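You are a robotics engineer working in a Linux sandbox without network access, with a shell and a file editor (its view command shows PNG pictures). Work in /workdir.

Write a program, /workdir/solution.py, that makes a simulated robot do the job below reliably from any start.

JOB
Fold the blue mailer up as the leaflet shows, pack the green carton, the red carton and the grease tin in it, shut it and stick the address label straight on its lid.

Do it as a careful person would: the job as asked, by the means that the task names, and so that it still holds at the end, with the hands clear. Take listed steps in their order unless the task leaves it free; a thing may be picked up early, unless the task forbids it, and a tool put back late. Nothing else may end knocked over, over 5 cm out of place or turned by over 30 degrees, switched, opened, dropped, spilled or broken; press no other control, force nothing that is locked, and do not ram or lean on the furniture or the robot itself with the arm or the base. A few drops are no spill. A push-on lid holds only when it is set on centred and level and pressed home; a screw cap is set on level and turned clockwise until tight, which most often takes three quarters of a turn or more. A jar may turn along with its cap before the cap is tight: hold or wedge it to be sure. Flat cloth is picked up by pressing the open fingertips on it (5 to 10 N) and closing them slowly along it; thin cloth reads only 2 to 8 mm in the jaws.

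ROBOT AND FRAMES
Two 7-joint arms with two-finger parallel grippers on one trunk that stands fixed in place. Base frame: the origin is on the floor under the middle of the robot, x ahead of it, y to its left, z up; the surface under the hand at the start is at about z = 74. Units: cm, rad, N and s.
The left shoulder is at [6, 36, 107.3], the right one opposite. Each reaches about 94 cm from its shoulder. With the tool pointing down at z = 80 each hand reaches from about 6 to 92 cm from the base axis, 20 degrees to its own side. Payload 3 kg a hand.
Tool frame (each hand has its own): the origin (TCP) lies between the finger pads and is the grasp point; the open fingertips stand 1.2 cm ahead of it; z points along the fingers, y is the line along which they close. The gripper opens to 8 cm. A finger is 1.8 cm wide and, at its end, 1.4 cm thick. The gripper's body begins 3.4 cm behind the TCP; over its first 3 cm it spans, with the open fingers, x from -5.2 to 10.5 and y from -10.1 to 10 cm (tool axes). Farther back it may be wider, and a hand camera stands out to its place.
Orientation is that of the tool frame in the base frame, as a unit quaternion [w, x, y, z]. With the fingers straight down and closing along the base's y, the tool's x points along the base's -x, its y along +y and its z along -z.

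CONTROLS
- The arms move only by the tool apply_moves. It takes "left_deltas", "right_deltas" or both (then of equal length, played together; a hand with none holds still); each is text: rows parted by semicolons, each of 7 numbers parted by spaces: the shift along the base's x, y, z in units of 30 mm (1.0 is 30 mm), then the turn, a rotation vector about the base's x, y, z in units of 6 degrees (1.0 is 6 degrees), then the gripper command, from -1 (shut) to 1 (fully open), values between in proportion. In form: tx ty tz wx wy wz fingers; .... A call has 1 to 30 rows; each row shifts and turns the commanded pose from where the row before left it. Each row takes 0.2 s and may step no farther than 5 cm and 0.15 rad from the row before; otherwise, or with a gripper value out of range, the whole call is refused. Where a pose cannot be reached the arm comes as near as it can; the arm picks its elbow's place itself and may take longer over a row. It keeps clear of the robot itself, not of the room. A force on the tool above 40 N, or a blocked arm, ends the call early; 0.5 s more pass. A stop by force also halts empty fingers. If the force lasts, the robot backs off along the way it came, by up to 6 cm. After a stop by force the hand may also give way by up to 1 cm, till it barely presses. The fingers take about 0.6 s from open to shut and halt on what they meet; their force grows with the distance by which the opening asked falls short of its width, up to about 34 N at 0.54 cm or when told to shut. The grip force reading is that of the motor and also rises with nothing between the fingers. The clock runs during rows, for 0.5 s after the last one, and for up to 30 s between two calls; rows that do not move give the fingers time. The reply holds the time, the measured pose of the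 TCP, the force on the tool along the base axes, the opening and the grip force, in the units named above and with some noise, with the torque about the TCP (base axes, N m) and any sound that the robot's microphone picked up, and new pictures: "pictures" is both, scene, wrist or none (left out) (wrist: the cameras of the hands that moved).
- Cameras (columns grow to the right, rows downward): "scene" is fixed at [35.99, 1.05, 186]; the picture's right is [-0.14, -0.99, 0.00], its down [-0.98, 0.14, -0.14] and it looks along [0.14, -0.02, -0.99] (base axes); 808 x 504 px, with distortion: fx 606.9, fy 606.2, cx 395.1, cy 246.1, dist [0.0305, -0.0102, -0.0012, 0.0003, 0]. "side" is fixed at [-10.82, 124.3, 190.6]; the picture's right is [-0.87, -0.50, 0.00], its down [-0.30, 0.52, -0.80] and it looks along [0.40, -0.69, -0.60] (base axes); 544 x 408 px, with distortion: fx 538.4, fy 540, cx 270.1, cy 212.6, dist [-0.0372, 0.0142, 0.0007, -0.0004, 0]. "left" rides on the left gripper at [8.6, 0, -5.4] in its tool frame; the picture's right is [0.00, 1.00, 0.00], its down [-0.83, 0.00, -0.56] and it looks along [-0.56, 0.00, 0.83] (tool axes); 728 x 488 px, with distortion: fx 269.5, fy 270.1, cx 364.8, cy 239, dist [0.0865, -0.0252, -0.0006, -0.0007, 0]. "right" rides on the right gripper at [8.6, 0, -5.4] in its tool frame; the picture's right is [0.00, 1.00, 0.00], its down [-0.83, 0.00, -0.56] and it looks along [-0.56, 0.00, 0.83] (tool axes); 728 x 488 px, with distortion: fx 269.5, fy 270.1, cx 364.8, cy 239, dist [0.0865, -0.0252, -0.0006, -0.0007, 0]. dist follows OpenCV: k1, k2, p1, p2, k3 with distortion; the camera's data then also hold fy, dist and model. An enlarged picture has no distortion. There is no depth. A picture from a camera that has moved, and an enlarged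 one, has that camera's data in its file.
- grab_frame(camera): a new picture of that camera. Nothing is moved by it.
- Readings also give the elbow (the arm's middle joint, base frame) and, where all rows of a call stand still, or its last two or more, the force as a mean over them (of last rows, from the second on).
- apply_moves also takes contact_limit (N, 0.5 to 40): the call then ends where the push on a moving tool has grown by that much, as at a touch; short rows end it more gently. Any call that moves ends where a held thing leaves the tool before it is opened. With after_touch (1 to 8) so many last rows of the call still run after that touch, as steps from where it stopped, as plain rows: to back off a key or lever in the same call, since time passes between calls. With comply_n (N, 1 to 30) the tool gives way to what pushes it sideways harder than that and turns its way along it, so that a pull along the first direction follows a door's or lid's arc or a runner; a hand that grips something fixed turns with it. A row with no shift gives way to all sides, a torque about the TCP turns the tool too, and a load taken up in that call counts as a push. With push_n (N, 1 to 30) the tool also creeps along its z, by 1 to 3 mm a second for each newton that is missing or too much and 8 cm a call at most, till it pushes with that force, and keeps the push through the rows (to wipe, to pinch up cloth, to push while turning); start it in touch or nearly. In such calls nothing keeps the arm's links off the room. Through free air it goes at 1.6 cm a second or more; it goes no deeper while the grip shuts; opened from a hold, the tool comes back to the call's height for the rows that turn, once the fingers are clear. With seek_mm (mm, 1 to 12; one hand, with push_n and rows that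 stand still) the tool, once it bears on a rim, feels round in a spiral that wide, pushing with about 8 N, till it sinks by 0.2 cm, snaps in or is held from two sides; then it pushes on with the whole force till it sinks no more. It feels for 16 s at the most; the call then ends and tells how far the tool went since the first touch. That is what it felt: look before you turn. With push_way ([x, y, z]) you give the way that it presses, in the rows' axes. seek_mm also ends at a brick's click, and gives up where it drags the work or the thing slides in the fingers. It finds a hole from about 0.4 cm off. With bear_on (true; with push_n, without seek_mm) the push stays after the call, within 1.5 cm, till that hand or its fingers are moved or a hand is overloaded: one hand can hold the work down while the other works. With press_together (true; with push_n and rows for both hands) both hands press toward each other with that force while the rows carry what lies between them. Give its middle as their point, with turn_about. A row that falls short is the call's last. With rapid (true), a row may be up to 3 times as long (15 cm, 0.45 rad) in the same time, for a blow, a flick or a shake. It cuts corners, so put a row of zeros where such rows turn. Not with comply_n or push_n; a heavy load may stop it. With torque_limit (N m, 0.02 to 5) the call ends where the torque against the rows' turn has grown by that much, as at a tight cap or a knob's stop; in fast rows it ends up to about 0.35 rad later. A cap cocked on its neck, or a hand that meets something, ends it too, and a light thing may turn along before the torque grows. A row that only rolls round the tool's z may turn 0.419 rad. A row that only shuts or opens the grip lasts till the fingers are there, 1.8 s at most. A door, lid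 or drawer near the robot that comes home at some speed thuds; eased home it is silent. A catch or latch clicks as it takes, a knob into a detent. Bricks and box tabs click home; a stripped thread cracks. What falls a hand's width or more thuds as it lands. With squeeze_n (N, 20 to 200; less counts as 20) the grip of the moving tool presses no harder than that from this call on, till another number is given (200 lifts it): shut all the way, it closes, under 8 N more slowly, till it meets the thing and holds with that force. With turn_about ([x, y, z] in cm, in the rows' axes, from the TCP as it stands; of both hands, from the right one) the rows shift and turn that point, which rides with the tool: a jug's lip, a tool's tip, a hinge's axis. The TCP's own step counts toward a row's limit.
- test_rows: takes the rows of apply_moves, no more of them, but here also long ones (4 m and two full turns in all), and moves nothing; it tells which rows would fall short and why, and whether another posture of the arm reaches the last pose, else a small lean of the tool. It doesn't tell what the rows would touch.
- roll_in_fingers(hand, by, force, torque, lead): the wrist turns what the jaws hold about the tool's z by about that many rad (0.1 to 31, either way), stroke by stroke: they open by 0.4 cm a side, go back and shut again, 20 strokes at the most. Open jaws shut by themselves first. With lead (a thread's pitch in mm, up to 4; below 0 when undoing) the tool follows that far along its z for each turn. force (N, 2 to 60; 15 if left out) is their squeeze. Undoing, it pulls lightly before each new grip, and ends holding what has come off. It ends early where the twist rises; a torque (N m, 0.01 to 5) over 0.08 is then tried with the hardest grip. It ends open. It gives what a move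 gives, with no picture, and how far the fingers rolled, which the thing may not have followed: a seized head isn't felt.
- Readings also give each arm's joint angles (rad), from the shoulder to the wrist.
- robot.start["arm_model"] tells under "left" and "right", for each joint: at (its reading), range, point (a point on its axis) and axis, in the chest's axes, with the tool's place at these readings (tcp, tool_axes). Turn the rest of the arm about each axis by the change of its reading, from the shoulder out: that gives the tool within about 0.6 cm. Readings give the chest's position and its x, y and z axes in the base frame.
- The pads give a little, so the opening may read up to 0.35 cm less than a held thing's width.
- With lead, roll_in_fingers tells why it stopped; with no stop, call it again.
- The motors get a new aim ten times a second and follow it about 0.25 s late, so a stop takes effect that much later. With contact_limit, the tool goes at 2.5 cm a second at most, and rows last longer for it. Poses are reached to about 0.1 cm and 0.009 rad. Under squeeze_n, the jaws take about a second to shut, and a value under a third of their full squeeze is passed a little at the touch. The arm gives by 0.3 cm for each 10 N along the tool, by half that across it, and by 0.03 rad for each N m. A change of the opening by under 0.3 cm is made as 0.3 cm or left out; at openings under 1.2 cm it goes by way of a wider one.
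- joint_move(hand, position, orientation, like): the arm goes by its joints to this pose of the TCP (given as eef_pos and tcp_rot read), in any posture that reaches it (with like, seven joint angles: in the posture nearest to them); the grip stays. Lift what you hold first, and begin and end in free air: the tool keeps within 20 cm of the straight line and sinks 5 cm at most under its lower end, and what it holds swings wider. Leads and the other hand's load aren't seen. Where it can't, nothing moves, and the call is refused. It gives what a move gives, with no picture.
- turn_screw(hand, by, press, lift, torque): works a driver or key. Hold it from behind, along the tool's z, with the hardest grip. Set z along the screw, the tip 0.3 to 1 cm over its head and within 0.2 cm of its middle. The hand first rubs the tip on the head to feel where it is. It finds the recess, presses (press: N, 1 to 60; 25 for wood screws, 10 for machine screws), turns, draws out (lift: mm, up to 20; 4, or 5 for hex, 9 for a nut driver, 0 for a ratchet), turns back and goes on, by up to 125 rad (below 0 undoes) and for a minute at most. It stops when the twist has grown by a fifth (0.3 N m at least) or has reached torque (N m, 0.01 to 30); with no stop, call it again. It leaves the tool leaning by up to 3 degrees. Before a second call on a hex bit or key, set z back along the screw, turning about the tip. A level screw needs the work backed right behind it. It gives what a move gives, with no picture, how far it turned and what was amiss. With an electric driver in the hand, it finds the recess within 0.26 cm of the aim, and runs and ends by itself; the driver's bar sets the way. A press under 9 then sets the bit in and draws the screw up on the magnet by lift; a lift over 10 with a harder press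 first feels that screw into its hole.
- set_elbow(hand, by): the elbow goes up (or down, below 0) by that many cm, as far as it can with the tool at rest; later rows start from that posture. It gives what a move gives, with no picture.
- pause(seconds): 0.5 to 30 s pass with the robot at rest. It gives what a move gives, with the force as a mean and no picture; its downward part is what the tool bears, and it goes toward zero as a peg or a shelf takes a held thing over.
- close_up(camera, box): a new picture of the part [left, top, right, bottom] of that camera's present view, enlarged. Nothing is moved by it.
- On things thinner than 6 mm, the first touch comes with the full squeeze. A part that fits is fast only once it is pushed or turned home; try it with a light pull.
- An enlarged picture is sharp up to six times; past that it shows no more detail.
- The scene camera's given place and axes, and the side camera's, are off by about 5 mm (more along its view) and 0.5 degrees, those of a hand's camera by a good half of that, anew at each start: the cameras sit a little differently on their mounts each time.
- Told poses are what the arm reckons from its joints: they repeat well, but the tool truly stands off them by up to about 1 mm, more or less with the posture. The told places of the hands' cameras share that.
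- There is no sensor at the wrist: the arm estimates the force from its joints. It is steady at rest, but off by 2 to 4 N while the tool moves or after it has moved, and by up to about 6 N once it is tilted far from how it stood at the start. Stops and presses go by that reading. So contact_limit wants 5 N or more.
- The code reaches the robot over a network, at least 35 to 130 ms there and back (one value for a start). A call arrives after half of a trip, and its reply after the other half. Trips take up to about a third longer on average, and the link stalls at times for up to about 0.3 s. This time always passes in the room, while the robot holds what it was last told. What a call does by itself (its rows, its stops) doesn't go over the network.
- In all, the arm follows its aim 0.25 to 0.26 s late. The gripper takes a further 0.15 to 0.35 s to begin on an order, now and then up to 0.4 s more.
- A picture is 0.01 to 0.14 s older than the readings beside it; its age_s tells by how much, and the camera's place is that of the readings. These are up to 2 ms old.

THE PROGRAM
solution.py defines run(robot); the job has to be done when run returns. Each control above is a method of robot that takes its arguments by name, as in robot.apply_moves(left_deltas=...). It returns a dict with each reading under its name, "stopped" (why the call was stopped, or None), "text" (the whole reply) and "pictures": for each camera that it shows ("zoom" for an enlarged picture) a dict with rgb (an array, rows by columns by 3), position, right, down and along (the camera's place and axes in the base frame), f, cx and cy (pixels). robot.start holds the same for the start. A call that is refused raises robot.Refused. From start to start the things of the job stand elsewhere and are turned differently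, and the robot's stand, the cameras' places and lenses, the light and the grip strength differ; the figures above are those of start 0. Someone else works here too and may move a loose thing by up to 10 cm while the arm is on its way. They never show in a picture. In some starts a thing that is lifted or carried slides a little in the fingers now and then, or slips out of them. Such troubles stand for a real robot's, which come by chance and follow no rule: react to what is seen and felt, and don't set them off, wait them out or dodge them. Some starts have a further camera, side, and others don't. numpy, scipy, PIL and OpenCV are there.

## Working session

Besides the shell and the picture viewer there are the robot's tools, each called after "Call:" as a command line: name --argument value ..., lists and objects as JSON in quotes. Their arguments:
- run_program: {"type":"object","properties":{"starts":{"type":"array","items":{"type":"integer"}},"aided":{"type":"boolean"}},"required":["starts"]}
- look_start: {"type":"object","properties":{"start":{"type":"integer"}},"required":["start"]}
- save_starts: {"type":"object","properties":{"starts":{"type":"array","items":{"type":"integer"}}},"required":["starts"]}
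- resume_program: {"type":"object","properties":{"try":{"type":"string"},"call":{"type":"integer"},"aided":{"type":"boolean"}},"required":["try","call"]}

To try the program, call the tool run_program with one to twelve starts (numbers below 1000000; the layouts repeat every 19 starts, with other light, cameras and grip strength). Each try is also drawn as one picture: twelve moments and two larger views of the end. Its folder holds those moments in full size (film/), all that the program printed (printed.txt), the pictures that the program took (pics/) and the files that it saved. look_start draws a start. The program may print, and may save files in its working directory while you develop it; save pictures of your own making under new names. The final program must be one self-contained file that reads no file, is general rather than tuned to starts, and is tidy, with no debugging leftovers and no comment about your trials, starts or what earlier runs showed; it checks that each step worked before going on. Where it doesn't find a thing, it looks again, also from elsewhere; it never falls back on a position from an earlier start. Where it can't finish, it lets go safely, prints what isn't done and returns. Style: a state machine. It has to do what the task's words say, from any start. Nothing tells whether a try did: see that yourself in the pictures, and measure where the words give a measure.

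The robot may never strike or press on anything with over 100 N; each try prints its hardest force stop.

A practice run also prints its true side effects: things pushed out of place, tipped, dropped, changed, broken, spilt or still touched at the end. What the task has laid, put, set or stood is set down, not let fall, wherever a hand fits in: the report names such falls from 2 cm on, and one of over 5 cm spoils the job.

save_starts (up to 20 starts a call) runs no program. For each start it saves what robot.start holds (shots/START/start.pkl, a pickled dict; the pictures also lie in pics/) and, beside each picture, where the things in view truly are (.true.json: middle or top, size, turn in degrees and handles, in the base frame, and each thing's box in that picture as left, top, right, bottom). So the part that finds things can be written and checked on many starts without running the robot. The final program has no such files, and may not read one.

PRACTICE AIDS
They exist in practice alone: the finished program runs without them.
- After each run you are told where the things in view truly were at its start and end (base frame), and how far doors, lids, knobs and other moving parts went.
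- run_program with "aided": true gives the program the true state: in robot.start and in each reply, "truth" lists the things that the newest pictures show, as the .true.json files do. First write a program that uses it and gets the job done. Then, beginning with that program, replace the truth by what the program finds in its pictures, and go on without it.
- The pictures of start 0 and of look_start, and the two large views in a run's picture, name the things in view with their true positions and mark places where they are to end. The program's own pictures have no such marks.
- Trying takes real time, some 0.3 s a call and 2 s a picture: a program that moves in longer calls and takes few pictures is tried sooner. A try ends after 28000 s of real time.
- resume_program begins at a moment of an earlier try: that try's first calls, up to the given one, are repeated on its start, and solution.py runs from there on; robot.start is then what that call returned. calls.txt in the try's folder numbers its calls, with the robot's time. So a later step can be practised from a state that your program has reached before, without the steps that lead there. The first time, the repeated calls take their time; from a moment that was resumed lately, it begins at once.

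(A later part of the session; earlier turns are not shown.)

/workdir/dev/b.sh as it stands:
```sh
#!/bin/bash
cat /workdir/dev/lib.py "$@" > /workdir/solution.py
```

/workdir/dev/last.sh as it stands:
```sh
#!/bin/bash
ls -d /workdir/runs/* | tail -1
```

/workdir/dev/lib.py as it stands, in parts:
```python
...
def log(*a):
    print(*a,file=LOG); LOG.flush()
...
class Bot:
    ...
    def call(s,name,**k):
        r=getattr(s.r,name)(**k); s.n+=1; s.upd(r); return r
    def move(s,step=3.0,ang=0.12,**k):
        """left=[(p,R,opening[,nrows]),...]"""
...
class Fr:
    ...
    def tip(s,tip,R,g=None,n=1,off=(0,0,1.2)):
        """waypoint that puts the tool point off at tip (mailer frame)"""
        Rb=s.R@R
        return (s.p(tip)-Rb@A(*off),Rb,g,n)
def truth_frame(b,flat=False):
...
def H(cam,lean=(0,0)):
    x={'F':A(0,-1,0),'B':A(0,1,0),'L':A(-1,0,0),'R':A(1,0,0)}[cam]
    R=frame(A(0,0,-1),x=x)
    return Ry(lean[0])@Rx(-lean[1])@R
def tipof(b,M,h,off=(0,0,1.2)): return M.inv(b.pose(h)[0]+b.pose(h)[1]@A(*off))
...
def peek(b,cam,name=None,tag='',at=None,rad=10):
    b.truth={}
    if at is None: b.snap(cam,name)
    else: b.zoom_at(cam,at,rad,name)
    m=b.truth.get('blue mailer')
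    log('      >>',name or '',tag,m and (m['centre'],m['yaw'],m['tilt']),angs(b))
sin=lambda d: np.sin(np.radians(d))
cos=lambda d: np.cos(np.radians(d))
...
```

Call:
run_program --starts '[8]' --aided true

```text
start 8: the program ran to its end; ended at 84 s after 41 calls; force stops 0; side effects: order box is still touched; picture: runs/020_start8/film.png
truly, at the start (base frame, cm): blue mailer middle [56.4, 8.1, 74.1], turned -94.0 degrees; green carton middle [58.7, 38.4, 75.6], turned -177.0 degrees; blue mailer inside top [56.8, 8.0, 74.3], turned -94.0 degrees; red carton middle [58.3, 46.2, 75.6], turned -177.0 degrees; grease tin middle [57.9, 53.8, 75.6], turned -177.0 degrees; address label middle [64.0, -29.9, 81.5], turned -85.0 degrees; blue mailer right wall top middle [55.2, -9.0, 74.1], turned to 0.0 degrees (shut 90.0, open 0.0); blue mailer left inner wall middle [58.0, 28.8, 74.1], turned to 0.0 degrees (shut 90.0, open 0.0); blue mailer right outer wall middle [55.5, -5.2, 74.1], turned to -0.0 degrees (shut 90.0, open 0.0); blue mailer right front ear middle [46.6, -3.2, 74.1], turned to -0.0 degrees (shut 90.0, open 0.0); blue mailer right inner wall middle [54.9, -12.7, 74.1], turned to 0.0 degrees (shut 90.0, open 0.0); blue mailer left front ear middle [48.4, 20.7, 74.1], turned to -0.0 degrees (shut 90.0, open 0.0); blue mailer left wall top middle [57.7, 25.1, 74.1], turned to 0.0 degrees (shut 90.0, open 0.0); blue mailer left outer wall middle [57.4, 21.3, 74.1], turned to -0.0 degrees (shut 90.0, open 0.0); order board middle [58.3, 46.4, 74.4], turned -177.0 degrees; blue mailer right back ear middle [64.5, -4.6, 74.1], turned to 0.0 degrees (shut 90.0, open 0.0)
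truly, at the end (base frame, cm): blue mailer middle [52.5, 9.0, 74.1], turned -106.0 degrees; green carton middle [58.7, 38.4, 75.6], turned -177.0 degrees; blue mailer inside top [52.8, 8.9, 74.3], turned -106.0 degrees; red carton middle [58.3, 46.2, 75.6], turned -177.0 degrees; grease tin middle [57.9, 53.8, 75.6], turned -177.0 degrees; address label middle [64.0, -29.9, 81.5], turned -85.0 degrees; blue mailer front wall middle [45.6, 11.0, 77.2], turned to 63.9 degrees (shut 90.0, open 0.0); blue mailer back wall middle [61.2, 6.5, 74.1], turned to 0.0 degrees (shut 90.0, open 0.0); blue mailer left outer wall middle [56.1, 21.8, 74.2], turned to 0.4 degrees (shut 90.0, open 0.0); blue mailer right front ear middle [42.3, -0.6, 77.1], turned to 0.0 degrees (shut 90.0, open 0.0); blue mailer left back ear middle [64.4, 18.1, 74.2], turned to 0.0 degrees (shut 90.0, open 0.0); blue mailer left front ear middle [48.9, 22.5, 77.1], turned to 0.0 degrees (shut 90.0, open 0.0); blue mailer left wall top middle [57.1, 25.5, 74.2], turned to -0.1 degrees (shut 90.0, open 0.0); blue mailer right outer wall middle [48.8, -3.8, 74.2], turned to 0.2 degrees (shut 90.0, open 0.0); blue mailer lid middle [69.8, 4.1, 74.2], turned to -0.0 degrees (shut 90.0, open 0.0); blue mailer left inner wall middle [58.1, 29.0, 74.2], turned to 0.0 degrees (shut 90.0, open 0.0)
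truly, parts that move: blue mailer right wall top turns from 90 (shut) to 0 (open) degrees: 0 at the start, -0.1 to 0 on the way, -0.1 at the end; blue mailer left inner wall turns from 90 (shut) to 0 (open) degrees: 0 at the start, 0 to 0.1 on the way, 0 at the end; blue mailer right outer wall turns from 90 (shut) to 0 (open) degrees: -0 at the start, -0 to 0.2 on the way, 0.2 at the end; blue mailer right front ear turns from 90 (shut) to 0 (open) degrees: -0 at the start, -0 to -0 on the way, 0 at the end; blue mailer right inner wall turns from 90 (shut) to 0 (open) degrees: 0 at the start, 0 to 0 on the way, 0 at the end; blue mailer left front ear turns from 90 (shut) to 0 (open) degrees: -0 at the start, -0 to -0 on the way, 0 at the end; blue mailer left wall top turns from 90 (shut) to 0 (open) degrees: 0 at the start, -0.1 to 0 on the way, -0.1 at the end; blue mailer left outer wall turns from 90 (shut) to 0 (open) degrees: -0 at the start, -0 to 0.5 on the way, 0.4 at the end
```

```bash
cd /workdir; cat $(dev/last.sh)/log.txt
```

```text
#1 t=6.6 | l err [-0.08 -0.    0.1 ] 0.004 F [2.3, 0.1, 0.7] o 0.00 g 29.9 | r err [ 0.01 -0.06  0.02] 0.002 F [-0.9, 0.5, 0.8] o 0.00 g 30.5 
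#2 t=7.4 | l err [-0.08 -0.    0.04] 0.004 F [1.3, 0.6, 0.4] o 0.00 g 30.7 | r err [ 0.01 -0.03 -0.05] 0.002 F [-0.8, 0.6, 0.6] o 0.00 g 30.1 
#3 t=11.9 | l err [-0.13 -0.01  0.05] 0.006 F [0.6, 0.1, -0.3] o 0.00 g 30.4 | r err [-0.09 -0.05  0.  ] 0.002 F [-1.0, -0.6, 0.7] o 0.00 g 30.3 
      >> pushed  ([52.2, 9.1, 74.2], -106.0, 0) 
#5 t=18.4 | l err [-0.08 -0.11  0.  ] 0.008 F [2.3, -0.2, -1.2] o 7.95 g 0.2 | r err [-0.03 -0.08 -0.07] 0.005 F [-1.0, 0.1, -0.5] o 0.00 g 30.4 
#6 t=24.2 | l err [-0.05 -0.09  0.45] 0.003 F [-2.5, 1.2, 10.9] o 7.95 g 0.0 
#7 t=27.1 | r err [-0.07 -0.08 -0.12] 0.004 F [-1.6, -1.3, 0.2] o 0.00 g 30.4 
#8 t=28.8 | r err [-0.42  0.03 -0.24] 0.014 F [-10.3, -0.7, -4.9] o 0.00 g 30.7 
      >>   ([52.2, 9.1, 74.1], -106.0, 0) 
#10 t=30.7 | r err [-0.16 -0.08 -0.15] 0.007 F [-5.9, -1.4, -1.9] o 0.00 g 30.6 
      >> z0  ([52.4, 9.1, 74.2], -106.0, 0) F=6.8
#12 t=32.5 | r err [-0.11 -0.09 -0.17] 0.006 F [-5.3, -1.1, -2.1] o 0.00 g 30.7 
      >>   ([52.4, 9.1, 74.2], -106.0, 1) B=0.6 F=9.3
#14 t=34.4 | r err [-0.09 -0.09 -0.14] 0.006 F [-5.0, -1.9, -2.1] o 0.00 g 30.8 
      >>   ([52.4, 9.1, 74.3], -106.0, 2) B=1.6 F=11.3
#16 t=36.2 | r err [-0.11 -0.09 -0.17] 0.006 F [-5.2, -1.7, -2.3] o 0.00 g 30.6 
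      >>   ([52.4, 9.1, 74.5], -106.0, 4) B=3.5 F=14.5
#18 t=38.0 | r err [-0.12 -0.13 -0.13] 0.006 F [-5.4, -1.7, -2.3] o 0.00 g 31.1 
      >>   ([52.5, 9.0, 74.5], -106.0, 4) B=3.9 F=22.6 Lo=0.5
#20 t=39.9 | r err [-0.14 -0.1  -0.17] 0.006 F [-4.2, -1.2, -1.4] o 0.00 g 30.7 
      >> z45  ([52.5, 9.0, 74.4], -106.0, 3) B=2.9 F=37.8 Lo=0.5
#22 t=41.7 | r err [-0.02 -0.11  0.3 ] 0.006 F [-5.0, -2.8, 10.5] o 0.00 g 30.2 
      >>  after 45 ([52.5, 9.0, 74.1], -106.0, 0) F=16.9 Lo=0.5
#24 t=43.8 | r err [-0.19 -0.1  -0.09] 0.007 F [-6.1, 0.6, 0.0] o 0.00 g 31.2 
      >> at70  ([52.5, 9.0, 74.2], -106.0, 1) B=0.7 F=65.6 Lo=0.5
#26 t=46.0 | r err [-0.07 -0.15 -0.14] 0.005 F [-2.9, -0.7, 0.6] o 0.00 g 30.6 
      >> after70  ([52.5, 9.0, 74.1], -106.0, 0) F=30.6 Lo=0.5
#28 t=48.4 | r err [-0.11  0.01 -0.02] 0.007 F [-5.9, 1.6, 0.2] o 0.00 g 31.0 
      >> at90  ([52.5, 9.0, 74.1], -106.0, 0) F=86.1 Lo=0.5
#30 t=50.9 | r err [-0.03 -0.12 -0.11] 0.004 F [-1.5, -0.5, 0.2] o 0.00 g 30.5 
      >> after90  ([52.5, 9.0, 74.1], -106.0, 0) F=41.8 Lo=0.5
#32 t=53.8 | r err [-0.15 -0.09 -0.03] 0.004 F [-5.2, 0.5, 2.5] o 0.00 g 30.8 
      >> at110  ([52.5, 9.0, 74.1], -106.0, 0) F=106.1 Lo=0.5
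#34 t=56.6 | r err [-0.05 -0.11 -0.08] 0.004 F [-3.8, -0.4, 0.9] o 0.00 g 31.0 
      >> after110  ([52.5, 9.0, 74.1], -106.0, 0) F=52.7 Lo=0.5
#36 t=59.9 | r err [-0.12 -0.05  0.01] 0.004 F [-2.9, 1.6, 3.9] o 0.00 g 30.6 
      >> at130  ([52.5, 9.0, 74.1], -106.0, 0) F=126.9 Lo=0.5
#38 t=63.1 | r err [-0.   -0.19 -0.09] 0.004 F [-2.5, 0.0, 0.8] o 0.00 g 31.1 
      >> after130  ([52.5, 9.0, 74.1], -106.0, 0) F=63.9 Lo=0.5
      >>  20 s later ([52.5, 9.0, 74.1], -106.0, 0) F=63.9
```

```bash
cd /workdir; cat > dev/e8.py <<'EOF'
def main(b):
    M=truth_frame(b,True)
    tp=lambda u,v,z,n=1: M.tip((u,v,z),H('L' if u<0 else 'R'),0,n,(0,0,1.28))
    both=lambda v,z,n=1: dict(left=tp(-20.5,v,z,n),right=tp(20.5,v,z,n))
    def go(*w,**k): return b.move(left=[x['left'] for x in w],right=[x['right'] for x in w],**k)
    go(both(8,15),both(8,1.0),both(8,.5,3),both(8,.5,1),both(8,-.25,15))
    log(tipof(b,M,'left',(0,0,1.28)),tipof(b,M,'right',(0,0,1.28)))
    go(both(8,-.05,2),both(6.7,-.05,3),both(3,-.05,6))
    go(both(6.7-8.5,-.05,8))
    go(both(7.2-8.5,.3,2),both(7.2-8.5,6))
    peek(b,'scene','pushed')
    M=truth_frame(b,True)
    RH=H('B',(0,22))
    hold=lambda z,n=1,v=2: M.tip((-4.0,v,z),RH,8,n,(0.85,0,1.28))
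    pad=lambda v,z,n=1,lean=0,l2=0: M.tip((4,v,z),H('F',(l2,lean)),0,n,(-0.85,0,1.28))
    b.move(right=[M.tip((22,-10,12),H('R'),0),M.tip((14,-18,12),H('F'),0)],left=M.tip((-14,6,12),H('B'),8))
    b.move(left=[hold(2),hold(1),hold(.55,4),hold(.55,2),hold(-.2,14)])
    def face(t,n=1,r=5.5): # the finger's edge on the outer face
        lean=np.interp(t,[0,120,150],[-35,-35,-10])
        return pad(-5.66-r*cos(t)-.15*sin(t),.15+r*sin(t)-.15*cos(t),n,lean,10)
    b.move(right=[pad(-16,4,1,-35,10),pad(-14.5,-2.0,1,-35,10)])
    b.move(right=[face(t,n=2,r=6.0) for t in (-15,-5,5,15,30)])
    b.move(right=[face(t) for t in range(40,121,10)])
    peek(b,'left','at120')
    b.move(left=[hold(3,2),M.tip((-14,14,8),RH,8)])
    for top in (150,160,170,175,179):
        b.move(right=[face(t) for t in list(range(120,top,10))]+[face(top,3)])
        peek(b,'left','at%d'%top)
        b.move(right=[face(t) for t in range(top,59,-10)])
        peek(b,'left','after%d'%top)
        b.move(right=[face(t) for t in range(60,80,10)])
        if top<179:
            b.move(left=[hold(2,1,3.5),hold(1,1,3.5),hold(.55,4,3.5),hold(.55,2,3.5),hold(-.2,14,3.5)])
            b.move(right=[face(t) for t in range(80,121,10)])
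            b.move(left=[hold(3,2,3.5),M.tip((-14,14,8),RH,8)])
EOF
dev/b.sh dev/e8.py
```

```text
(no output)
```

Call:
run_program --starts '[8]' --aided true

```text
start 8: the program ran to its end; ended at 103 s after 44 calls; force stops 0; side effects: order box front is still touched; picture: runs/021_start8/film.png
truly, at the start (base frame, cm): blue mailer middle [56.4, 8.1, 74.1], turned -94.0 degrees; green carton middle [58.7, 38.4, 75.6], turned -177.0 degrees; blue mailer inside top [56.8, 8.0, 74.3], turned -94.0 degrees; red carton middle [58.3, 46.2, 75.6], turned -177.0 degrees; grease tin middle [57.9, 53.8, 75.6], turned -177.0 degrees; address label middle [64.0, -29.9, 81.5], turned -85.0 degrees; blue mailer right wall top middle [55.2, -9.0, 74.1], turned to 0.0 degrees (shut 90.0, open 0.0); blue mailer left inner wall middle [58.0, 28.8, 74.1], turned to 0.0 degrees (shut 90.0, open 0.0); blue mailer right outer wall middle [55.5, -5.2, 74.1], turned to -0.0 degrees (shut 90.0, open 0.0); blue mailer right front ear middle [46.6, -3.2, 74.1], turned to -0.0 degrees (shut 90.0, open 0.0); blue mailer right inner wall middle [54.9, -12.7, 74.1], turned to 0.0 degrees (shut 90.0, open 0.0); blue mailer left front ear middle [48.4, 20.7, 74.1], turned to -0.0 degrees (shut 90.0, open 0.0); blue mailer left wall top middle [57.7, 25.1, 74.1], turned to 0.0 degrees (shut 90.0, open 0.0); blue mailer left outer wall middle [57.4, 21.3, 74.1], turned to -0.0 degrees (shut 90.0, open 0.0); order board middle [58.3, 46.4, 74.4], turned -177.0 degrees; blue mailer right back ear middle [64.5, -4.6, 74.1], turned to 0.0 degrees (shut 90.0, open 0.0)
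truly, at the end (base frame, cm): blue mailer middle [58.0, 8.6, 74.2], turned -86.0 degrees; green carton middle [58.7, 38.4, 75.6], turned -177.0 degrees; blue mailer inside top [58.4, 8.6, 74.4], turned -86.0 degrees; red carton middle [58.3, 46.2, 75.6], turned -177.0 degrees; grease tin middle [57.9, 53.8, 75.6], turned -177.0 degrees; address label middle [64.0, -29.9, 81.5], turned -85.0 degrees; blue mailer front wall middle [49.1, 8.0, 75.4], turned to 21.6 degrees (shut 90.0, open 0.0); blue mailer left front ear middle [48.4, 20.0, 75.3], turned to 0.0 degrees (shut 90.0, open 0.0); blue mailer left outer wall middle [57.1, 21.9, 74.2], turned to 0.0 degrees (shut 90.0, open 0.0); blue mailer left wall top middle [56.8, 25.7, 74.2], turned to -0.0 degrees (shut 90.0, open 0.0); blue mailer right front ear middle [50.0, -3.9, 75.3], turned to 0.0 degrees (shut 90.0, open 0.0); blue mailer back wall middle [67.1, 9.2, 74.3], turned to -0.4 degrees (shut 90.0, open 0.0); blue mailer left back ear middle [66.1, 21.2, 74.3], turned to 0.1 degrees (shut 90.0, open 0.0); blue mailer left inner wall middle [56.6, 29.4, 74.2], turned to 0.0 degrees (shut 90.0, open 0.0); blue mailer right outer wall middle [58.8, -4.7, 74.2], turned to 0.0 degrees (shut 90.0, open 0.0); blue mailer right wall top middle [59.1, -8.4, 74.2], turned to -0.0 degrees (shut 90.0, open 0.0)
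truly, parts that move: blue mailer right wall top turns from 90 (shut) to 0 (open) degrees: 0 at the start, 0 to 0 on the way, -0 at the end; blue mailer left inner wall turns from 90 (shut) to 0 (open) degrees: 0 at the start, 0 to 0 on the way, 0 at the end; blue mailer right outer wall turns from 90 (shut) to 0 (open) degrees: -0 at the start, -0 to 0.2 on the way, 0 at the end; blue mailer right front ear turns from 90 (shut) to 0 (open) degrees: -0 at the start, -0 to -0 on the way, 0 at the end; blue mailer right inner wall turns from 90 (shut) to 0 (open) degrees: 0 at the start, 0 to 0 on the way, 0 at the end; blue mailer left front ear turns from 90 (shut) to 0 (open) degrees: -0 at the start, -0 to -0 on the way, 0 at the end; blue mailer left wall top turns from 90 (shut) to 0 (open) degrees: 0 at the start, 0 to 0 on the way, -0 at the end; blue mailer left outer wall turns from 90 (shut) to 0 (open) degrees: -0 at the start, -0 to 0.6 on the way, 0 at the end
```

```bash
cd /workdir; cat $(dev/last.sh)/log.txt
```

```text
#1 t=6.6 | l err [-0.09 -0.    0.02] 0.004 F [1.3, -0.4, 1.2] o 0.00 g 29.9 | r err [-0.   -0.06 -0.06] 0.002 F [-1.1, 0.3, 0.4] o 0.00 g 30.5 
#2 t=8.8 | l err [-0.08 -0.01  0.21] 0.004 F [1.9, -0.3, 2.8] o 0.00 g 30.7 | r err [-0.   -0.03  0.19] 0.003 F [-3.5, -1.4, 5.3] o 0.00 g 30.1 
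[-20.48   7.92  -0.04] [20.53  8.   -0.06]
#3 t=11.7 | l err [-0.07  0.01  0.06] 0.006 F [1.2, -0.4, 0.2] o 0.00 g 30.7 | r err [-0.05  0.02  0.  ] 0.003 F [-2.0, 0.3, 0.2] o 0.00 g 31.0 
#4 t=13.9 | l err [-0.08 -0.    0.06] 0.006 F [0.9, -0.7, -1.1] o 0.00 g 29.9 | r err [ 0.   -0.08  0.01] 0.000 F [1.3, -3.0, 4.0] o 0.00 g 30.4 
#5 t=15.2 | l err [-0.04  0.09  0.05] 0.004 F [1.5, -0.3, -0.5] o 0.00 g 30.6 | r err [ 0.   -0.05 -0.04] 0.002 F [-1.6, -0.3, -0.7] o 0.00 g 30.3 
      >> pushed  ([48.0, 8.6, 74.2], -94.0, 0) 
#7 t=21.5 | l err [-0.08  0.03 -0.06] 0.005 F [0.1, 0.1, -0.1] o 7.95 g 0.1 | r err [-0.08 -0.04 -0.05] 0.004 F [-0.4, -0.2, -0.4] o 0.00 g 30.6 
#8 t=27.3 | l err [-0.07  0.01  0.45] 0.003 F [-3.4, 0.8, 11.0] o 7.95 g 0.1 
#9 t=31.8 | r err [-0.04 -0.05 -0.15] 0.002 F [-2.6, 0.1, 0.7] o 0.00 g 30.6 
#10 t=34.3 | r err [-0.12 -0.09 -0.18] 0.004 F [-3.4, -1.9, -2.8] o 0.00 g 29.9 
#11 t=36.7 | r err [-0.15  0.08  0.01] 0.002 F [-5.6, 1.5, 1.9] o 0.00 g 31.0 
      >> at120  ([48.4, 8.6, 74.1], -93.0, 0) F=114.9 Lo=0.6
#13 t=39.0 | l err [-0.07  0.04  0.05] 0.005 F [0.3, -0.5, -0.6] o 7.95 g 0.0 
#14 t=41.1 | r err [-0.05 -0.09 -0.12] 0.004 F [-1.6, 0.4, 1.3] o 0.00 g 30.9 
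      >> at150  ([55.8, 8.4, 74.2], -87.0, 0) F=58.3
#16 t=44.4 | r err [-0.01 -0.09 -0.06] 0.004 F [-1.5, 0.1, -0.2] o 0.00 g 30.6 
      >> after150  ([55.8, 8.4, 74.2], -87.0, 0) F=56.8
#18 t=45.5 | r err [-0.05 -0.02 -0.11] 0.004 F [-2.5, -0.5, 0.8] o 0.00 g 31.0 
#19 t=51.4 | l err [-0.04  0.01  0.46] 0.004 F [-2.4, 0.2, 8.2] o 7.95 g 0.1 
#20 t=53.0 | r err [-0.05 -0.04 -0.07] 0.006 F [-2.7, -1.2, 0.6] o 0.00 g 30.3 
#21 t=55.2 | l err [-0.08  0.04  0.14] 0.005 F [1.8, -1.3, -0.6] o 7.95 g 0.1 
#22 t=57.8 | r err [-0.02 -0.01 -0.13] 0.001 F [-1.7, 0.0, 0.2] o 0.00 g 30.8 
      >> at160  ([56.8, 8.5, 74.2], -87.0, 0) F=51.7
#24 t=61.4 | r err [-0.01 -0.05 -0.09] 0.005 F [-1.7, 0.3, 1.8] o 0.00 g 30.9 
      >> after160  ([56.8, 8.5, 74.2], -87.0, 0) F=51.7
#26 t=62.4 | r err [-0.06  0.01 -0.05] 0.005 F [-0.9, 0.3, 0.8] o 0.00 g 30.7 
#27 t=68.4 | l err [-0.03 -0.06  0.49] 0.007 F [0.9, -1.8, 5.3] o 7.95 g 0.1 
#28 t=69.9 | r err [-0.04 -0.06 -0.13] 0.006 F [-2.3, -0.8, 1.7] o 0.00 g 30.6 
#29 t=72.1 | l err [-0.09  0.03  0.26] 0.003 F [1.4, 0.3, -0.6] o 7.95 g 0.1 
#30 t=74.9 | r err [-0.05 -0.04 -0.15] 0.002 F [-0.8, 0.2, 0.6] o 0.00 g 30.6 
      >> at170  ([57.6, 8.5, 74.2], -86.0, 0) F=46.2
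#32 t=78.5 | r err [-0.04 -0.06 -0.11] 0.003 F [-1.9, 0.3, 1.0] o 0.00 g 30.7 
      >> after170  ([57.6, 8.5, 74.2], -86.0, 0) F=46.2
#34 t=79.6 | r err [-0.04 -0.03 -0.09] 0.003 F [-2.1, -0.4, 0.6] o 0.00 g 30.1 
#35 t=85.6 | l err [-0.08 -0.06  0.62] 0.010 F [-0.8, 0.7, 6.2] o 7.95 g 0.0 
#36 t=87.1 | r err [-0.1  -0.05 -0.11] 0.003 F [-2.7, 0.5, 1.2] o 0.00 g 31.0 
#37 t=89.3 | l err [-0.04  0.02  0.38] 0.003 F [0.3, -1.8, -1.8] o 7.95 g 0.0 
#38 t=92.4 | r err [-0.   -0.09 -0.18] 0.003 F [-1.1, 1.1, 1.1] o 0.00 g 30.1 
      >> at175  ([57.9, 8.6, 74.2], -86.0, 0) F=42.8
#40 t=95.8 | r err [-0.06 -0.13 -0.13] 0.002 F [-2.3, -1.0, 0.5] o 0.00 g 31.2 
      >> after175  ([57.9, 8.6, 74.2], -86.0, 0) F=42.8
#42 t=96.9 | r err [-0.05  0.01 -0.15] 0.003 F [-2.7, 0.2, 0.4] o 0.00 g 30.7 
#43 t=102.8 | l err [-0.04 -0.04  0.73] 0.011 F [-2.1, -1.4, 6.2] o 7.97 g 0.4 
HALT
      >> halt  ([58.0, 8.6, 74.2], -86.0, 1) F=21.6
```

```bash
cd /workdir; cat > dev/e9.py <<'EOF'
def main(b):
    M=truth_frame(b,True)
    tp=lambda u,v,z,n=1: M.tip((u,v,z),H('L' if u<0 else 'R'),0,n,(0,0,1.28))
    both=lambda v,z,n=1: dict(left=tp(-20.5,v,z,n),right=tp(20.5,v,z,n))
    def go(*w,**k): return b.move(left=[x['left'] for x in w],right=[x['right'] for x in w],**k)
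    go(both(8,15),both(8,1.0),both(8,.5,3),both(8,.5,1),both(8,-.08,12))
    go(both(6.7,-.08,3),both(6.7-8.5,-.08,12),both(7.2-8.5,.3,2),both(7.2-8.5,6))
    peek(b,'scene',None,'pushed')
    M=truth_frame(b,True)
    RH=H('B',(0,25))
    hold=lambda z,n=1,v=5: M.tip((-4.0,v,z),RH,8,n,(0.85,0,1.28))
    pad=lambda v,z,n=1,lean=0,l2=0,x=-.85: M.tip((4,v,z),H('F',(l2,lean)),0,n,(x,0,1.28))
    b.move(right=[M.tip((22,-10,12),H('R'),0),M.tip((14,-18,12),H('F'),0)],left=M.tip((-14,6,12),H('B'),8))
    b.move(left=[hold(2),hold(1),hold(.55,4),hold(.55,2),hold(-.2,14)])
    def face(t,n=1,r=5.5): # the finger's edge on the outer face
        lean=-35
        return pad(-5.66-r*cos(t)-.15*sin(t),.15+r*sin(t)-.15*cos(t),n,lean,0,-.85 if t<145 else .85)
    b.move(right=[pad(-16,4,1,-35,0),pad(-14.5,-2.0,1,-35,0)])
    b.move(right=[face(t,n=2,r=6.0) for t in (-15,-5,5,15,30)])
    b.move(right=[face(t) for t in range(40,61,10)])
    for top in (150,160,170,175,179,179):
        b.move(right=[face(t) for t in list(range(60,top,10))]+[face(top,3)])
        peek(b,'left','at%d'%top)
        b.move(right=[face(t) for t in range(top,59,-10)])
        peek(b,'left','after%d'%top)
EOF
dev/b.sh dev/e9.py
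```

```text
(no output)
```

Call:
run_program --starts '[8]' --aided true

```text
start 8: the program ran to its end; ended at 33 s after 11 calls; force stops 1, the hardest at 40 N; side effects: order box is still touched; order box front is still touched; picture: runs/022_start8/film.png
truly, at the start (base frame, cm): blue mailer middle [56.4, 8.1, 74.1], turned -94.0 degrees; green carton middle [58.7, 38.4, 75.6], turned -177.0 degrees; blue mailer inside top [56.8, 8.0, 74.3], turned -94.0 degrees; red carton middle [58.3, 46.2, 75.6], turned -177.0 degrees; grease tin middle [57.9, 53.8, 75.6], turned -177.0 degrees; address label middle [64.0, -29.9, 81.5], turned -85.0 degrees; blue mailer right wall top middle [55.2, -9.0, 74.1], turned to 0.0 degrees (shut 90.0, open 0.0); blue mailer left inner wall middle [58.0, 28.8, 74.1], turned to 0.0 degrees (shut 90.0, open 0.0); blue mailer right outer wall middle [55.5, -5.2, 74.1], turned to -0.0 degrees (shut 90.0, open 0.0); blue mailer right front ear middle [46.6, -3.2, 74.1], turned to -0.0 degrees (shut 90.0, open 0.0); blue mailer right inner wall middle [54.9, -12.7, 74.1], turned to 0.0 degrees (shut 90.0, open 0.0); blue mailer left front ear middle [48.4, 20.7, 74.1], turned to -0.0 degrees (shut 90.0, open 0.0); blue mailer left wall top middle [57.7, 25.1, 74.1], turned to 0.0 degrees (shut 90.0, open 0.0); blue mailer left outer wall middle [57.4, 21.3, 74.1], turned to -0.0 degrees (shut 90.0, open 0.0); order board middle [58.3, 46.4, 74.4], turned -177.0 degrees; blue mailer right back ear middle [64.5, -4.6, 74.1], turned to 0.0 degrees (shut 90.0, open 0.0)
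truly, at the end (base frame, cm): blue mailer middle [51.1, 8.3, 75.6], turned -88.0 degrees; green carton middle [58.7, 38.4, 75.6], turned -177.0 degrees; blue mailer inside top [51.5, 8.4, 75.6], turned -88.0 degrees; red carton middle [58.3, 46.2, 75.6], turned -177.0 degrees; grease tin middle [57.9, 53.8, 75.6], turned -177.0 degrees; address label middle [64.0, -29.9, 81.5], turned -85.0 degrees; blue mailer front wall middle [43.7, 8.1, 79.8], turned to 41.8 degrees (shut 90.0, open 0.0); blue mailer back wall middle [60.0, 8.7, 74.2], turned to 13.7 degrees (shut 90.0, open 0.0); blue mailer right front ear middle [44.2, -3.9, 79.7], turned to 0.0 degrees (shut 90.0, open 0.0); blue mailer left outer wall middle [50.6, 21.6, 75.6], turned to 0.4 degrees (shut 90.0, open 0.0); blue mailer left back ear middle [59.5, 20.7, 74.2], turned to 0.5 degrees (shut 90.0, open 0.0); blue mailer left wall top middle [50.5, 25.4, 75.7], turned to -0.1 degrees (shut 90.0, open 0.0); blue mailer left front ear middle [43.3, 20.1, 79.7], turned to -0.3 degrees (shut 90.0, open 0.0); blue mailer right outer wall middle [51.6, -4.9, 75.6], turned to 0.5 degrees (shut 90.0, open 0.0); blue mailer lid middle [69.0, 9.0, 74.2], turned to 0.6 degrees (shut 90.0, open 0.0); blue mailer left lid wing middle [68.5, 20.2, 74.2], turned to 0.2 degrees (shut 90.0, open 0.0)
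truly, parts that move: blue mailer right wall top turns from 90 (shut) to 0 (open) degrees: 0 at the start, 0 to 0 on the way, -0 at the end; blue mailer left inner wall turns from 90 (shut) to 0 (open) degrees: 0 at the start, 0 to 0 on the way, 0 at the end; blue mailer right outer wall turns from 90 (shut) to 0 (open) degrees: -0 at the start, -0 to 1.1 on the way, 0.5 at the end; blue mailer right front ear turns from 90 (shut) to 0 (open) degrees: -0 at the start, -0 to -0 on the way, 0 at the end; blue mailer right inner wall turns from 90 (shut) to 0 (open) degrees: 0 at the start, 0 to 0 on the way, 0 at the end; blue mailer left front ear turns from 90 (shut) to 0 (open) degrees: -0 at the start, -0.3 to -0 on the way, -0.3 at the end; blue mailer left wall top turns from 90 (shut) to 0 (open) degrees: 0 at the start, -0.1 to 0 on the way, -0.1 at the end; blue mailer left outer wall turns from 90 (shut) to 0 (open) degrees: -0 at the start, -0 to 1.7 on the way, 0.4 at the end
```

```bash
cd /workdir; cat $(dev/last.sh)/log.txt
```

```text
#1 t=6.6 | l err [-0.08  0.01  0.02] 0.003 F [0.9, -1.0, 1.0] o 0.00 g 29.9 | r err [-0.   -0.04 -0.05] 0.003 F [-0.9, 1.2, 1.0] o 0.00 g 30.8 
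#2 t=8.2 | l err [-0.07  0.01  0.07] 0.002 F [2.2, 0.0, 0.5] o 0.00 g 30.7 | r err [-0.   -0.01  0.02] 0.003 F [-2.3, -0.3, 3.0] o 0.00 g 30.4 
#3 t=12.5 | l err [-0.11 -0.01 -0.02] 0.003 F [1.0, -1.1, -1.4] o 0.00 g 30.7 | r err [-0.09 -0.09 -0.14] 0.002 F [0.0, -0.1, -1.0] o 0.00 g 30.6 
      >>  pushed ([48.0, 8.6, 74.2], -94.0, 0) 
#5 t=18.8 | l err [-0.15 -0.   -0.01] 0.003 F [1.2, -0.2, -1.5] o 8.00 g 0.2 | r err [-0.08 -0.1  -0.08] 0.005 F [-1.3, 0.6, -0.3] o 0.00 g 30.7 
#6 t=24.6 | l err [-0.15  0.02  0.46] 0.005 F [-3.1, 2.4, 11.9] o 8.00 g 0.0 
#7 t=27.4 | r err [-0.13 -0.08 -0.13] 0.002 F [-2.1, -1.3, 1.0] o 0.00 g 30.6 
#8 t=30.0 | r err [-0.2  -0.13 -0.08] 0.002 F [-4.6, -0.2, -0.2] o 0.00 g 30.9 
#9 t=31.1 | r err [-0.23 -0.17 -0.03] 0.003 F [-9.1, -1.5, 1.1] o 0.00 g 30.6 
#10 t=33.3 | r err [-4.46  0.3   1.16] 0.029 F [-3.3, -1.7, 0.2] o 0.00 g 30.9 stopped in row 8 (left hand): the force on the tool passed its limit at 40 N (the readings are 
HALT
      >> halt  ([51.1, 8.3, 75.6], -88.0, 14) B=13.7 F=41.7 Ro=0.5 lid=0.6 LB=0.5
```

```bash
cd /workdir; sed -i 's/n=1,v=5:/n=1,v=3.2:/; s/hold(-.2,14)/hold(-.3,15)/' dev/e9.py; dev/b.sh dev/e9.py
```

```text
(no output)
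```

Call:
run_program --starts '[8]' --aided true

```text
start 8: the program ran to its end; ended at 70 s after 33 calls; force stops 0; side effects: order box is still touched; picture: runs/023_start8/film.png
truly, at the start (base frame, cm): blue mailer middle [56.4, 8.1, 74.1], turned -94.0 degrees; green carton middle [58.7, 38.4, 75.6], turned -177.0 degrees; blue mailer inside top [56.8, 8.0, 74.3], turned -94.0 degrees; red carton middle [58.3, 46.2, 75.6], turned -177.0 degrees; grease tin middle [57.9, 53.8, 75.6], turned -177.0 degrees; address label middle [64.0, -29.9, 81.5], turned -85.0 degrees; blue mailer right wall top middle [55.2, -9.0, 74.1], turned to 0.0 degrees (shut 90.0, open 0.0); blue mailer left inner wall middle [58.0, 28.8, 74.1], turned to 0.0 degrees (shut 90.0, open 0.0); blue mailer right outer wall middle [55.5, -5.2, 74.1], turned to -0.0 degrees (shut 90.0, open 0.0); blue mailer right front ear middle [46.6, -3.2, 74.1], turned to -0.0 degrees (shut 90.0, open 0.0); blue mailer right inner wall middle [54.9, -12.7, 74.1], turned to 0.0 degrees (shut 90.0, open 0.0); blue mailer left front ear middle [48.4, 20.7, 74.1], turned to -0.0 degrees (shut 90.0, open 0.0); blue mailer left wall top middle [57.7, 25.1, 74.1], turned to 0.0 degrees (shut 90.0, open 0.0); blue mailer left outer wall middle [57.4, 21.3, 74.1], turned to -0.0 degrees (shut 90.0, open 0.0); order board middle [58.3, 46.4, 74.4], turned -177.0 degrees; blue mailer right back ear middle [64.5, -4.6, 74.1], turned to 0.0 degrees (shut 90.0, open 0.0)
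truly, at the end (base frame, cm): blue mailer middle [49.6, 8.2, 74.1], turned -88.0 degrees; green carton middle [58.7, 38.4, 75.6], turned -177.0 degrees; blue mailer inside top [50.0, 8.2, 74.3], turned -88.0 degrees; red carton middle [58.3, 46.2, 75.6], turned -177.0 degrees; grease tin middle [57.9, 53.8, 75.6], turned -177.0 degrees; address label middle [64.0, -29.9, 81.5], turned -85.0 degrees; blue mailer front wall middle [44.1, 8.0, 77.6], turned to 92.3 degrees (shut 90.0, open 0.0); blue mailer back wall middle [58.7, 8.6, 74.1], turned to 0.0 degrees (shut 90.0, open 0.0); blue mailer left outer wall middle [49.0, 21.5, 74.2], turned to 0.0 degrees (shut 90.0, open 0.0); blue mailer right front ear middle [43.1, -3.6, 77.5], turned to -35.1 degrees (shut 90.0, open 0.0); blue mailer left back ear middle [58.0, 20.6, 74.2], turned to 0.1 degrees (shut 90.0, open 0.0); blue mailer left front ear middle [42.1, 19.4, 77.5], turned to -37.3 degrees (shut 90.0, open 0.0); blue mailer left wall top middle [48.9, 25.3, 74.2], turned to -0.1 degrees (shut 90.0, open 0.0); blue mailer right outer wall middle [50.2, -5.1, 74.2], turned to 0.1 degrees (shut 90.0, open 0.0); blue mailer lid middle [67.6, 9.0, 74.2], turned to -0.0 degrees (shut 90.0, open 0.0); blue mailer left inner wall middle [48.7, 29.0, 74.2], turned to 0.0 degrees (shut 90.0, open 0.0)
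truly, parts that move: blue mailer right wall top turns from 90 (shut) to 0 (open) degrees: 0 at the start, 0 to 0 on the way, -0 at the end; blue mailer left inner wall turns from 90 (shut) to 0 (open) degrees: 0 at the start, 0 to 0 on the way, 0 at the end; blue mailer right outer wall turns from 90 (shut) to 0 (open) degrees: -0 at the start, -0 to 0.6 on the way, 0.1 at the end; blue mailer right front ear turns from 90 (shut) to 0 (open) degrees: -0 at the start, -67.2 to -0 on the way, -35.1 at the end; blue mailer right inner wall turns from 90 (shut) to 0 (open) degrees: 0 at the start, 0 to 0 on the way, 0 at the end; blue mailer left front ear turns from 90 (shut) to 0 (open) degrees: -0 at the start, -71.9 to -0 on the way, -37.3 at the end; blue mailer left wall top turns from 90 (shut) to 0 (open) degrees: 0 at the start, -0.1 to 0 on the way, -0.1 at the end; blue mailer left outer wall turns from 90 (shut) to 0 (open) degrees: -0 at the start, -0 to 0.8 on the way, 0 at the end
```

```bash
cd /workdir; cat $(dev/last.sh)/log.txt
```

```text
#1 t=6.6 | l err [-0.09 -0.    0.01] 0.004 F [1.3, -0.4, 1.2] o 0.00 g 29.9 | r err [-0.   -0.06 -0.07] 0.002 F [-1.1, 0.3, 0.4] o 0.00 g 30.5 
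#2 t=8.2 | l err [-0.09 -0.    0.07] 0.006 F [2.2, -0.5, 0.4] o 0.00 g 30.7 | r err [-0.   -0.03  0.03] 0.000 F [-2.0, -0.5, 2.3] o 0.00 g 30.1 
#3 t=12.6 | l err [-0.1   0.   -0.04] 0.002 F [0.8, -0.8, -1.4] o 0.00 g 31.2 | r err [-0.08 -0.06 -0.17] 0.002 F [0.2, 0.1, -1.0] o 0.00 g 31.0 
      >>  pushed ([48.0, 8.7, 74.2], -94.0, 0) 
#5 t=18.8 | l err [-0.16 -0.09  0.02] 0.007 F [0.5, -0.7, -0.6] o 7.95 g 0.1 | r err [-0.08 -0.15 -0.09] 0.004 F [-1.3, 0.6, 0.3] o 0.00 g 30.7 
#6 t=24.8 | l err [-0.16 -0.07  0.54] 0.003 F [-5.7, 3.6, 17.4] o 7.95 g 0.0 
#7 t=27.6 | r err [-0.12 -0.11 -0.15] 0.006 F [-1.9, -1.2, 1.3] o 0.00 g 30.7 
#8 t=30.2 | r err [-0.22 -0.11 -0.14] 0.005 F [-7.2, -1.5, -3.2] o 0.00 g 30.8 
#9 t=31.4 | r err [-0.18 -0.11 -0.14] 0.004 F [-4.2, 0.9, -1.7] o 0.00 g 30.6 
#10 t=34.3 | r err [-0.29 -0.06 -0.04] 0.006 F [-9.1, -1.8, 2.8] o 0.00 g 30.6 
      >> at150  ([49.3, 8.3, 74.1], -89.0, 0) F=138.3 LF=-6.5 RF=-6.5
#12 t=37.0 | r err [-0.09 -0.15 -0.06] 0.006 F [-2.1, -1.0, 0.4] o 0.00 g 30.1 
      >> after150  ([49.3, 8.3, 74.1], -89.0, 0) F=71.5 LF=-0.8 RF=-0.8
#14 t=40.3 | r err [-0.32  0.    0.24] 0.005 F [-9.8, -2.2, 10.8] o 0.00 g 30.8 
      >> at160  ([49.6, 8.2, 74.1], -88.0, 0) F=143.3 LF=-17.1 RF=-17.1
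#16 t=43.1 | r err [-0.06 -0.17 -0.07] 0.002 F [-1.0, 0.9, 0.8] o 0.00 g 30.4 
      >> after160  ([49.6, 8.2, 74.1], -88.0, 0) F=77.4 LF=-5.1 RF=-5.1
#18 t=46.6 | r err [-0.45  0.01  0.74] 0.011 F [-14.2, -4.8, 22.7] o 0.00 g 30.8 
      >> at170  ([49.6, 8.2, 74.1], -88.0, 0) F=148.3 LF=-30.2 RF=-30.2
#20 t=49.6 | r err [-0.07 -0.18 -0.09] 0.002 F [-2.1, -0.4, 0.8] o 0.00 g 30.6 
      >> after170  ([49.6, 8.2, 74.1], -88.0, 0) F=82.2 LF=-14.3 RF=-14.3
#22 t=53.3 | r err [-0.2  -0.06  0.82] 0.009 F [-6.8, -2.9, 23.8] o 0.00 g 30.6 
      >> at175  ([49.6, 8.2, 74.1], -88.0, 0) F=157.5 LF=-62.7 RF=-62.7
#24 t=56.4 | r err [-0.04 -0.16 -0.08] 0.002 F [-3.1, -1.0, -0.3] o 0.00 g 30.6 
      >> after175  ([49.6, 8.2, 74.1], -88.0, 0) F=87.1 LF=-32.2 RF=-31.1
#26 t=60.0 | r err [-0.14 -0.06  1.03] 0.004 F [-6.6, -5.4, 32.3] o 0.00 g 30.7 
      >> at179  ([49.6, 8.2, 74.1], -88.0, 0) F=159.4 LF=-71.8 RF=-67.2
#28 t=63.1 | r err [-0.06 -0.07 -0.13] 0.002 F [-1.7, -0.2, 0.9] o 0.00 g 30.4 
      >> after179  ([49.6, 8.2, 74.1], -88.0, 0) F=90.4 LF=-35.3 RF=-33.6
#30 t=66.7 | r err [-0.12  0.03  1.03] 0.006 F [-7.0, -5.2, 31.7] o 0.00 g 30.5 
      >> at179  ([49.6, 8.2, 74.1], -88.0, 0) F=159.4 LF=-71.9 RF=-67.2
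#32 t=69.8 | r err [-0.03 -0.04 -0.1 ] 0.002 F [-1.5, -0.4, 1.3] o 0.00 g 30.9 
      >> after179  ([49.6, 8.2, 74.1], -88.0, 0) F=92.3 LF=-37.3 RF=-35.1
```

```bash
cd /workdir; python3 - <<'EOF'
s=open('dev/e9.py').read()
i=s.index('    for top in')
s=s[:i]+'''    for top,wait in ((134,0),(134,0),(134,0),(134,0),(134,10),(134,30),(134,60),(134,120),(134,0)):
        b.move(right=[face(t) for t in list(range(60,top,10))]+[face(top,3)])
        for k in range(0,wait,30): b.call('pause',seconds=min(30,wait))
        peek(b,'left',None,'at %d %d'%(top,wait))
        b.move(right=[face(t) for t in range(top,54,-10)])
        peek(b,'left',None,'after')
    for k in range(3):
        b.call('pause',seconds=30)
        peek(b,'left',None,'rest')
'''
open('dev/e10.py','w').write(s)
EOF
dev/b.sh dev/e10.py
```

```text
(no output)
```

Call:
run_program --starts '[8]' --aided true

```text
start 8: the program ran to its end; ended at 393 s after 59 calls; force stops 0; side effects: order box is still touched; picture: runs/024_start8/film.png
truly, at the start (base frame, cm): blue mailer middle [56.4, 8.1, 74.1], turned -94.0 degrees; green carton middle [58.7, 38.4, 75.6], turned -177.0 degrees; blue mailer inside top [56.8, 8.0, 74.3], turned -94.0 degrees; red carton middle [58.3, 46.2, 75.6], turned -177.0 degrees; grease tin middle [57.9, 53.8, 75.6], turned -177.0 degrees; address label middle [64.0, -29.9, 81.5], turned -85.0 degrees; blue mailer right wall top middle [55.2, -9.0, 74.1], turned to 0.0 degrees (shut 90.0, open 0.0); blue mailer left inner wall middle [58.0, 28.8, 74.1], turned to 0.0 degrees (shut 90.0, open 0.0); blue mailer right outer wall middle [55.5, -5.2, 74.1], turned to -0.0 degrees (shut 90.0, open 0.0); blue mailer right front ear middle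 [46.6, -3.2, 74.1], turned to -0.0 degrees (shut 90.0, open 0.0); blue mailer right inner wall middle [54.9, -12.7, 74.1], turned to 0.0 degrees (shut 90.0, open 0.0); blue mailer left front ear middle [48.4, 20.7, 74.1], turned to -0.0 degrees (shut 90.0, open 0.0); blue mailer left wall top middle [57.7, 25.1, 74.1], turned to 0.0 degrees (shut 90.0, open 0.0); blue mailer left outer wall middle [57.4, 21.3, 74.1], turned to -0.0 degrees (shut 90.0, open 0.0); order board middle [58.3, 46.4, 74.4], turned -177.0 degrees; blue mailer right back ear middle [64.5, -4.6, 74.1], turned to 0.0 degrees (shut 90.0, open 0.0)
truly, at the end (base frame, cm): blue mailer middle [48.4, 8.5, 74.1], turned -93.0 degrees; green carton middle [58.7, 38.4, 75.6], turned -177.0 degrees; blue mailer inside top [48.8, 8.5, 74.3], turned -93.0 degrees; red carton middle [58.3, 46.2, 75.6], turned -177.0 degrees; grease tin middle [57.9, 53.8, 75.6], turned -177.0 degrees; address label middle [64.0, -29.9, 81.5], turned -85.0 degrees; blue mailer front wall middle [42.0, 8.9, 77.5], turned to 77.3 degrees (shut 90.0, open 0.0); blue mailer back wall middle [57.5, 7.9, 74.1], turned to 0.0 degrees (shut 90.0, open 0.0); blue mailer right front ear middle [41.3, -3.1, 77.4], turned to 0.0 degrees (shut 90.0, open 0.0); blue mailer left outer wall middle [49.1, 21.8, 74.2], turned to 0.1 degrees (shut 90.0, open 0.0); blue mailer left back ear middle [58.0, 19.9, 74.2], turned to 0.1 degrees (shut 90.0, open 0.0); blue mailer left front ear middle [42.7, 20.8, 77.4], turned to 0.0 degrees (shut 90.0, open 0.0); blue mailer left wall top middle [49.4, 25.5, 74.2], turned to -0.1 degrees (shut 90.0, open 0.0); blue mailer right outer wall middle [47.6, -4.8, 74.2], turned to 0.1 degrees (shut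 90.0, open 0.0); blue mailer lid middle [66.4, 7.4, 74.2], turned to -0.0 degrees (shut 90.0, open 0.0); blue mailer left lid wing middle [67.0, 18.7, 74.1], turned to 0.0 degrees (shut 90.0, open 0.0)
truly, parts that move: blue mailer right wall top turns from 90 (shut) to 0 (open) degrees: 0 at the start, -0.1 to 0 on the way, -0.1 at the end; blue mailer left inner wall turns from 90 (shut) to 0 (open) degrees: 0 at the start, 0 to 0 on the way, 0 at the end; blue mailer right outer wall turns from 90 (shut) to 0 (open) degrees: -0 at the start, -0 to 0.5 on the way, 0.1 at the end; blue mailer right front ear turns from 90 (shut) to 0 (open) degrees: -0 at the start, -0 to -0 on the way, 0 at the end; blue mailer right inner wall turns from 90 (shut) to 0 (open) degrees: 0 at the start, 0 to 0 on the way, 0 at the end; blue mailer left front ear turns from 90 (shut) to 0 (open) degrees: -0 at the start, -0 to -0 on the way, 0 at the end; blue mailer left wall top turns from 90 (shut) to 0 (open) degrees: 0 at the start, -0.1 to 0 on the way, -0.1 at the end; blue mailer left outer wall turns from 90 (shut) to 0 (open) degrees: -0 at the start, -0 to 0.7 on the way, 0.1 at the end
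```

```bash
cd /workdir; grep '>>' $(dev/last.sh)/log.txt
```

```text
      >>  pushed ([48.0, 8.6, 74.1], -94.0, 0) 
      >>  at 134 0 ([48.4, 8.5, 74.1], -93.0, 0) F=129.1
      >>  after ([48.4, 8.5, 74.1], -93.0, 0) F=66
      >>  at 134 0 ([48.4, 8.5, 74.1], -93.0, 0) F=130.1
      >>  after ([48.4, 8.5, 74.1], -93.0, 0) F=70.2
      >>  at 134 0 ([48.4, 8.5, 74.1], -93.0, 0) F=129.3
      >>  after ([48.4, 8.5, 74.1], -93.0, 0) F=72.4
      >>  at 134 0 ([48.4, 8.5, 74.1], -93.0, 0) F=129.6
      >>  after ([48.4, 8.5, 74.1], -93.0, 0) F=73.8
      >>  at 134 10 ([48.4, 8.5, 74.1], -93.0, 0) F=130
      >>  after ([48.4, 8.5, 74.1], -93.0, 0) F=76.9
      >>  at 134 30 ([48.4, 8.5, 74.1], -94.0, 0) F=130.6
      >>  after ([48.4, 8.5, 74.1], -94.0, 0) F=77.4
      >>  at 134 60 ([48.4, 8.5, 74.1], -93.0, 0) F=130.3
      >>  after ([48.4, 8.5, 74.1], -93.0, 0) F=77.4
      >>  at 134 120 ([48.4, 8.5, 74.1], -93.0, 0) F=130.6
      >>  after ([48.4, 8.5, 74.1], -93.0, 0) F=77.4
      >>  at 134 0 ([48.4, 8.5, 74.1], -93.0, 0) F=130.6
      >>  after ([48.4, 8.5, 74.1], -93.0, 0) F=77.4
      >>  rest ([48.4, 8.5, 74.1], -93.0, 0) F=77.4
      >>  rest ([48.4, 8.5, 74.1], -93.0, 0) F=77.4
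      >>  rest ([48.4, 8.5, 74.1], -93.0, 0) F=77.3
```

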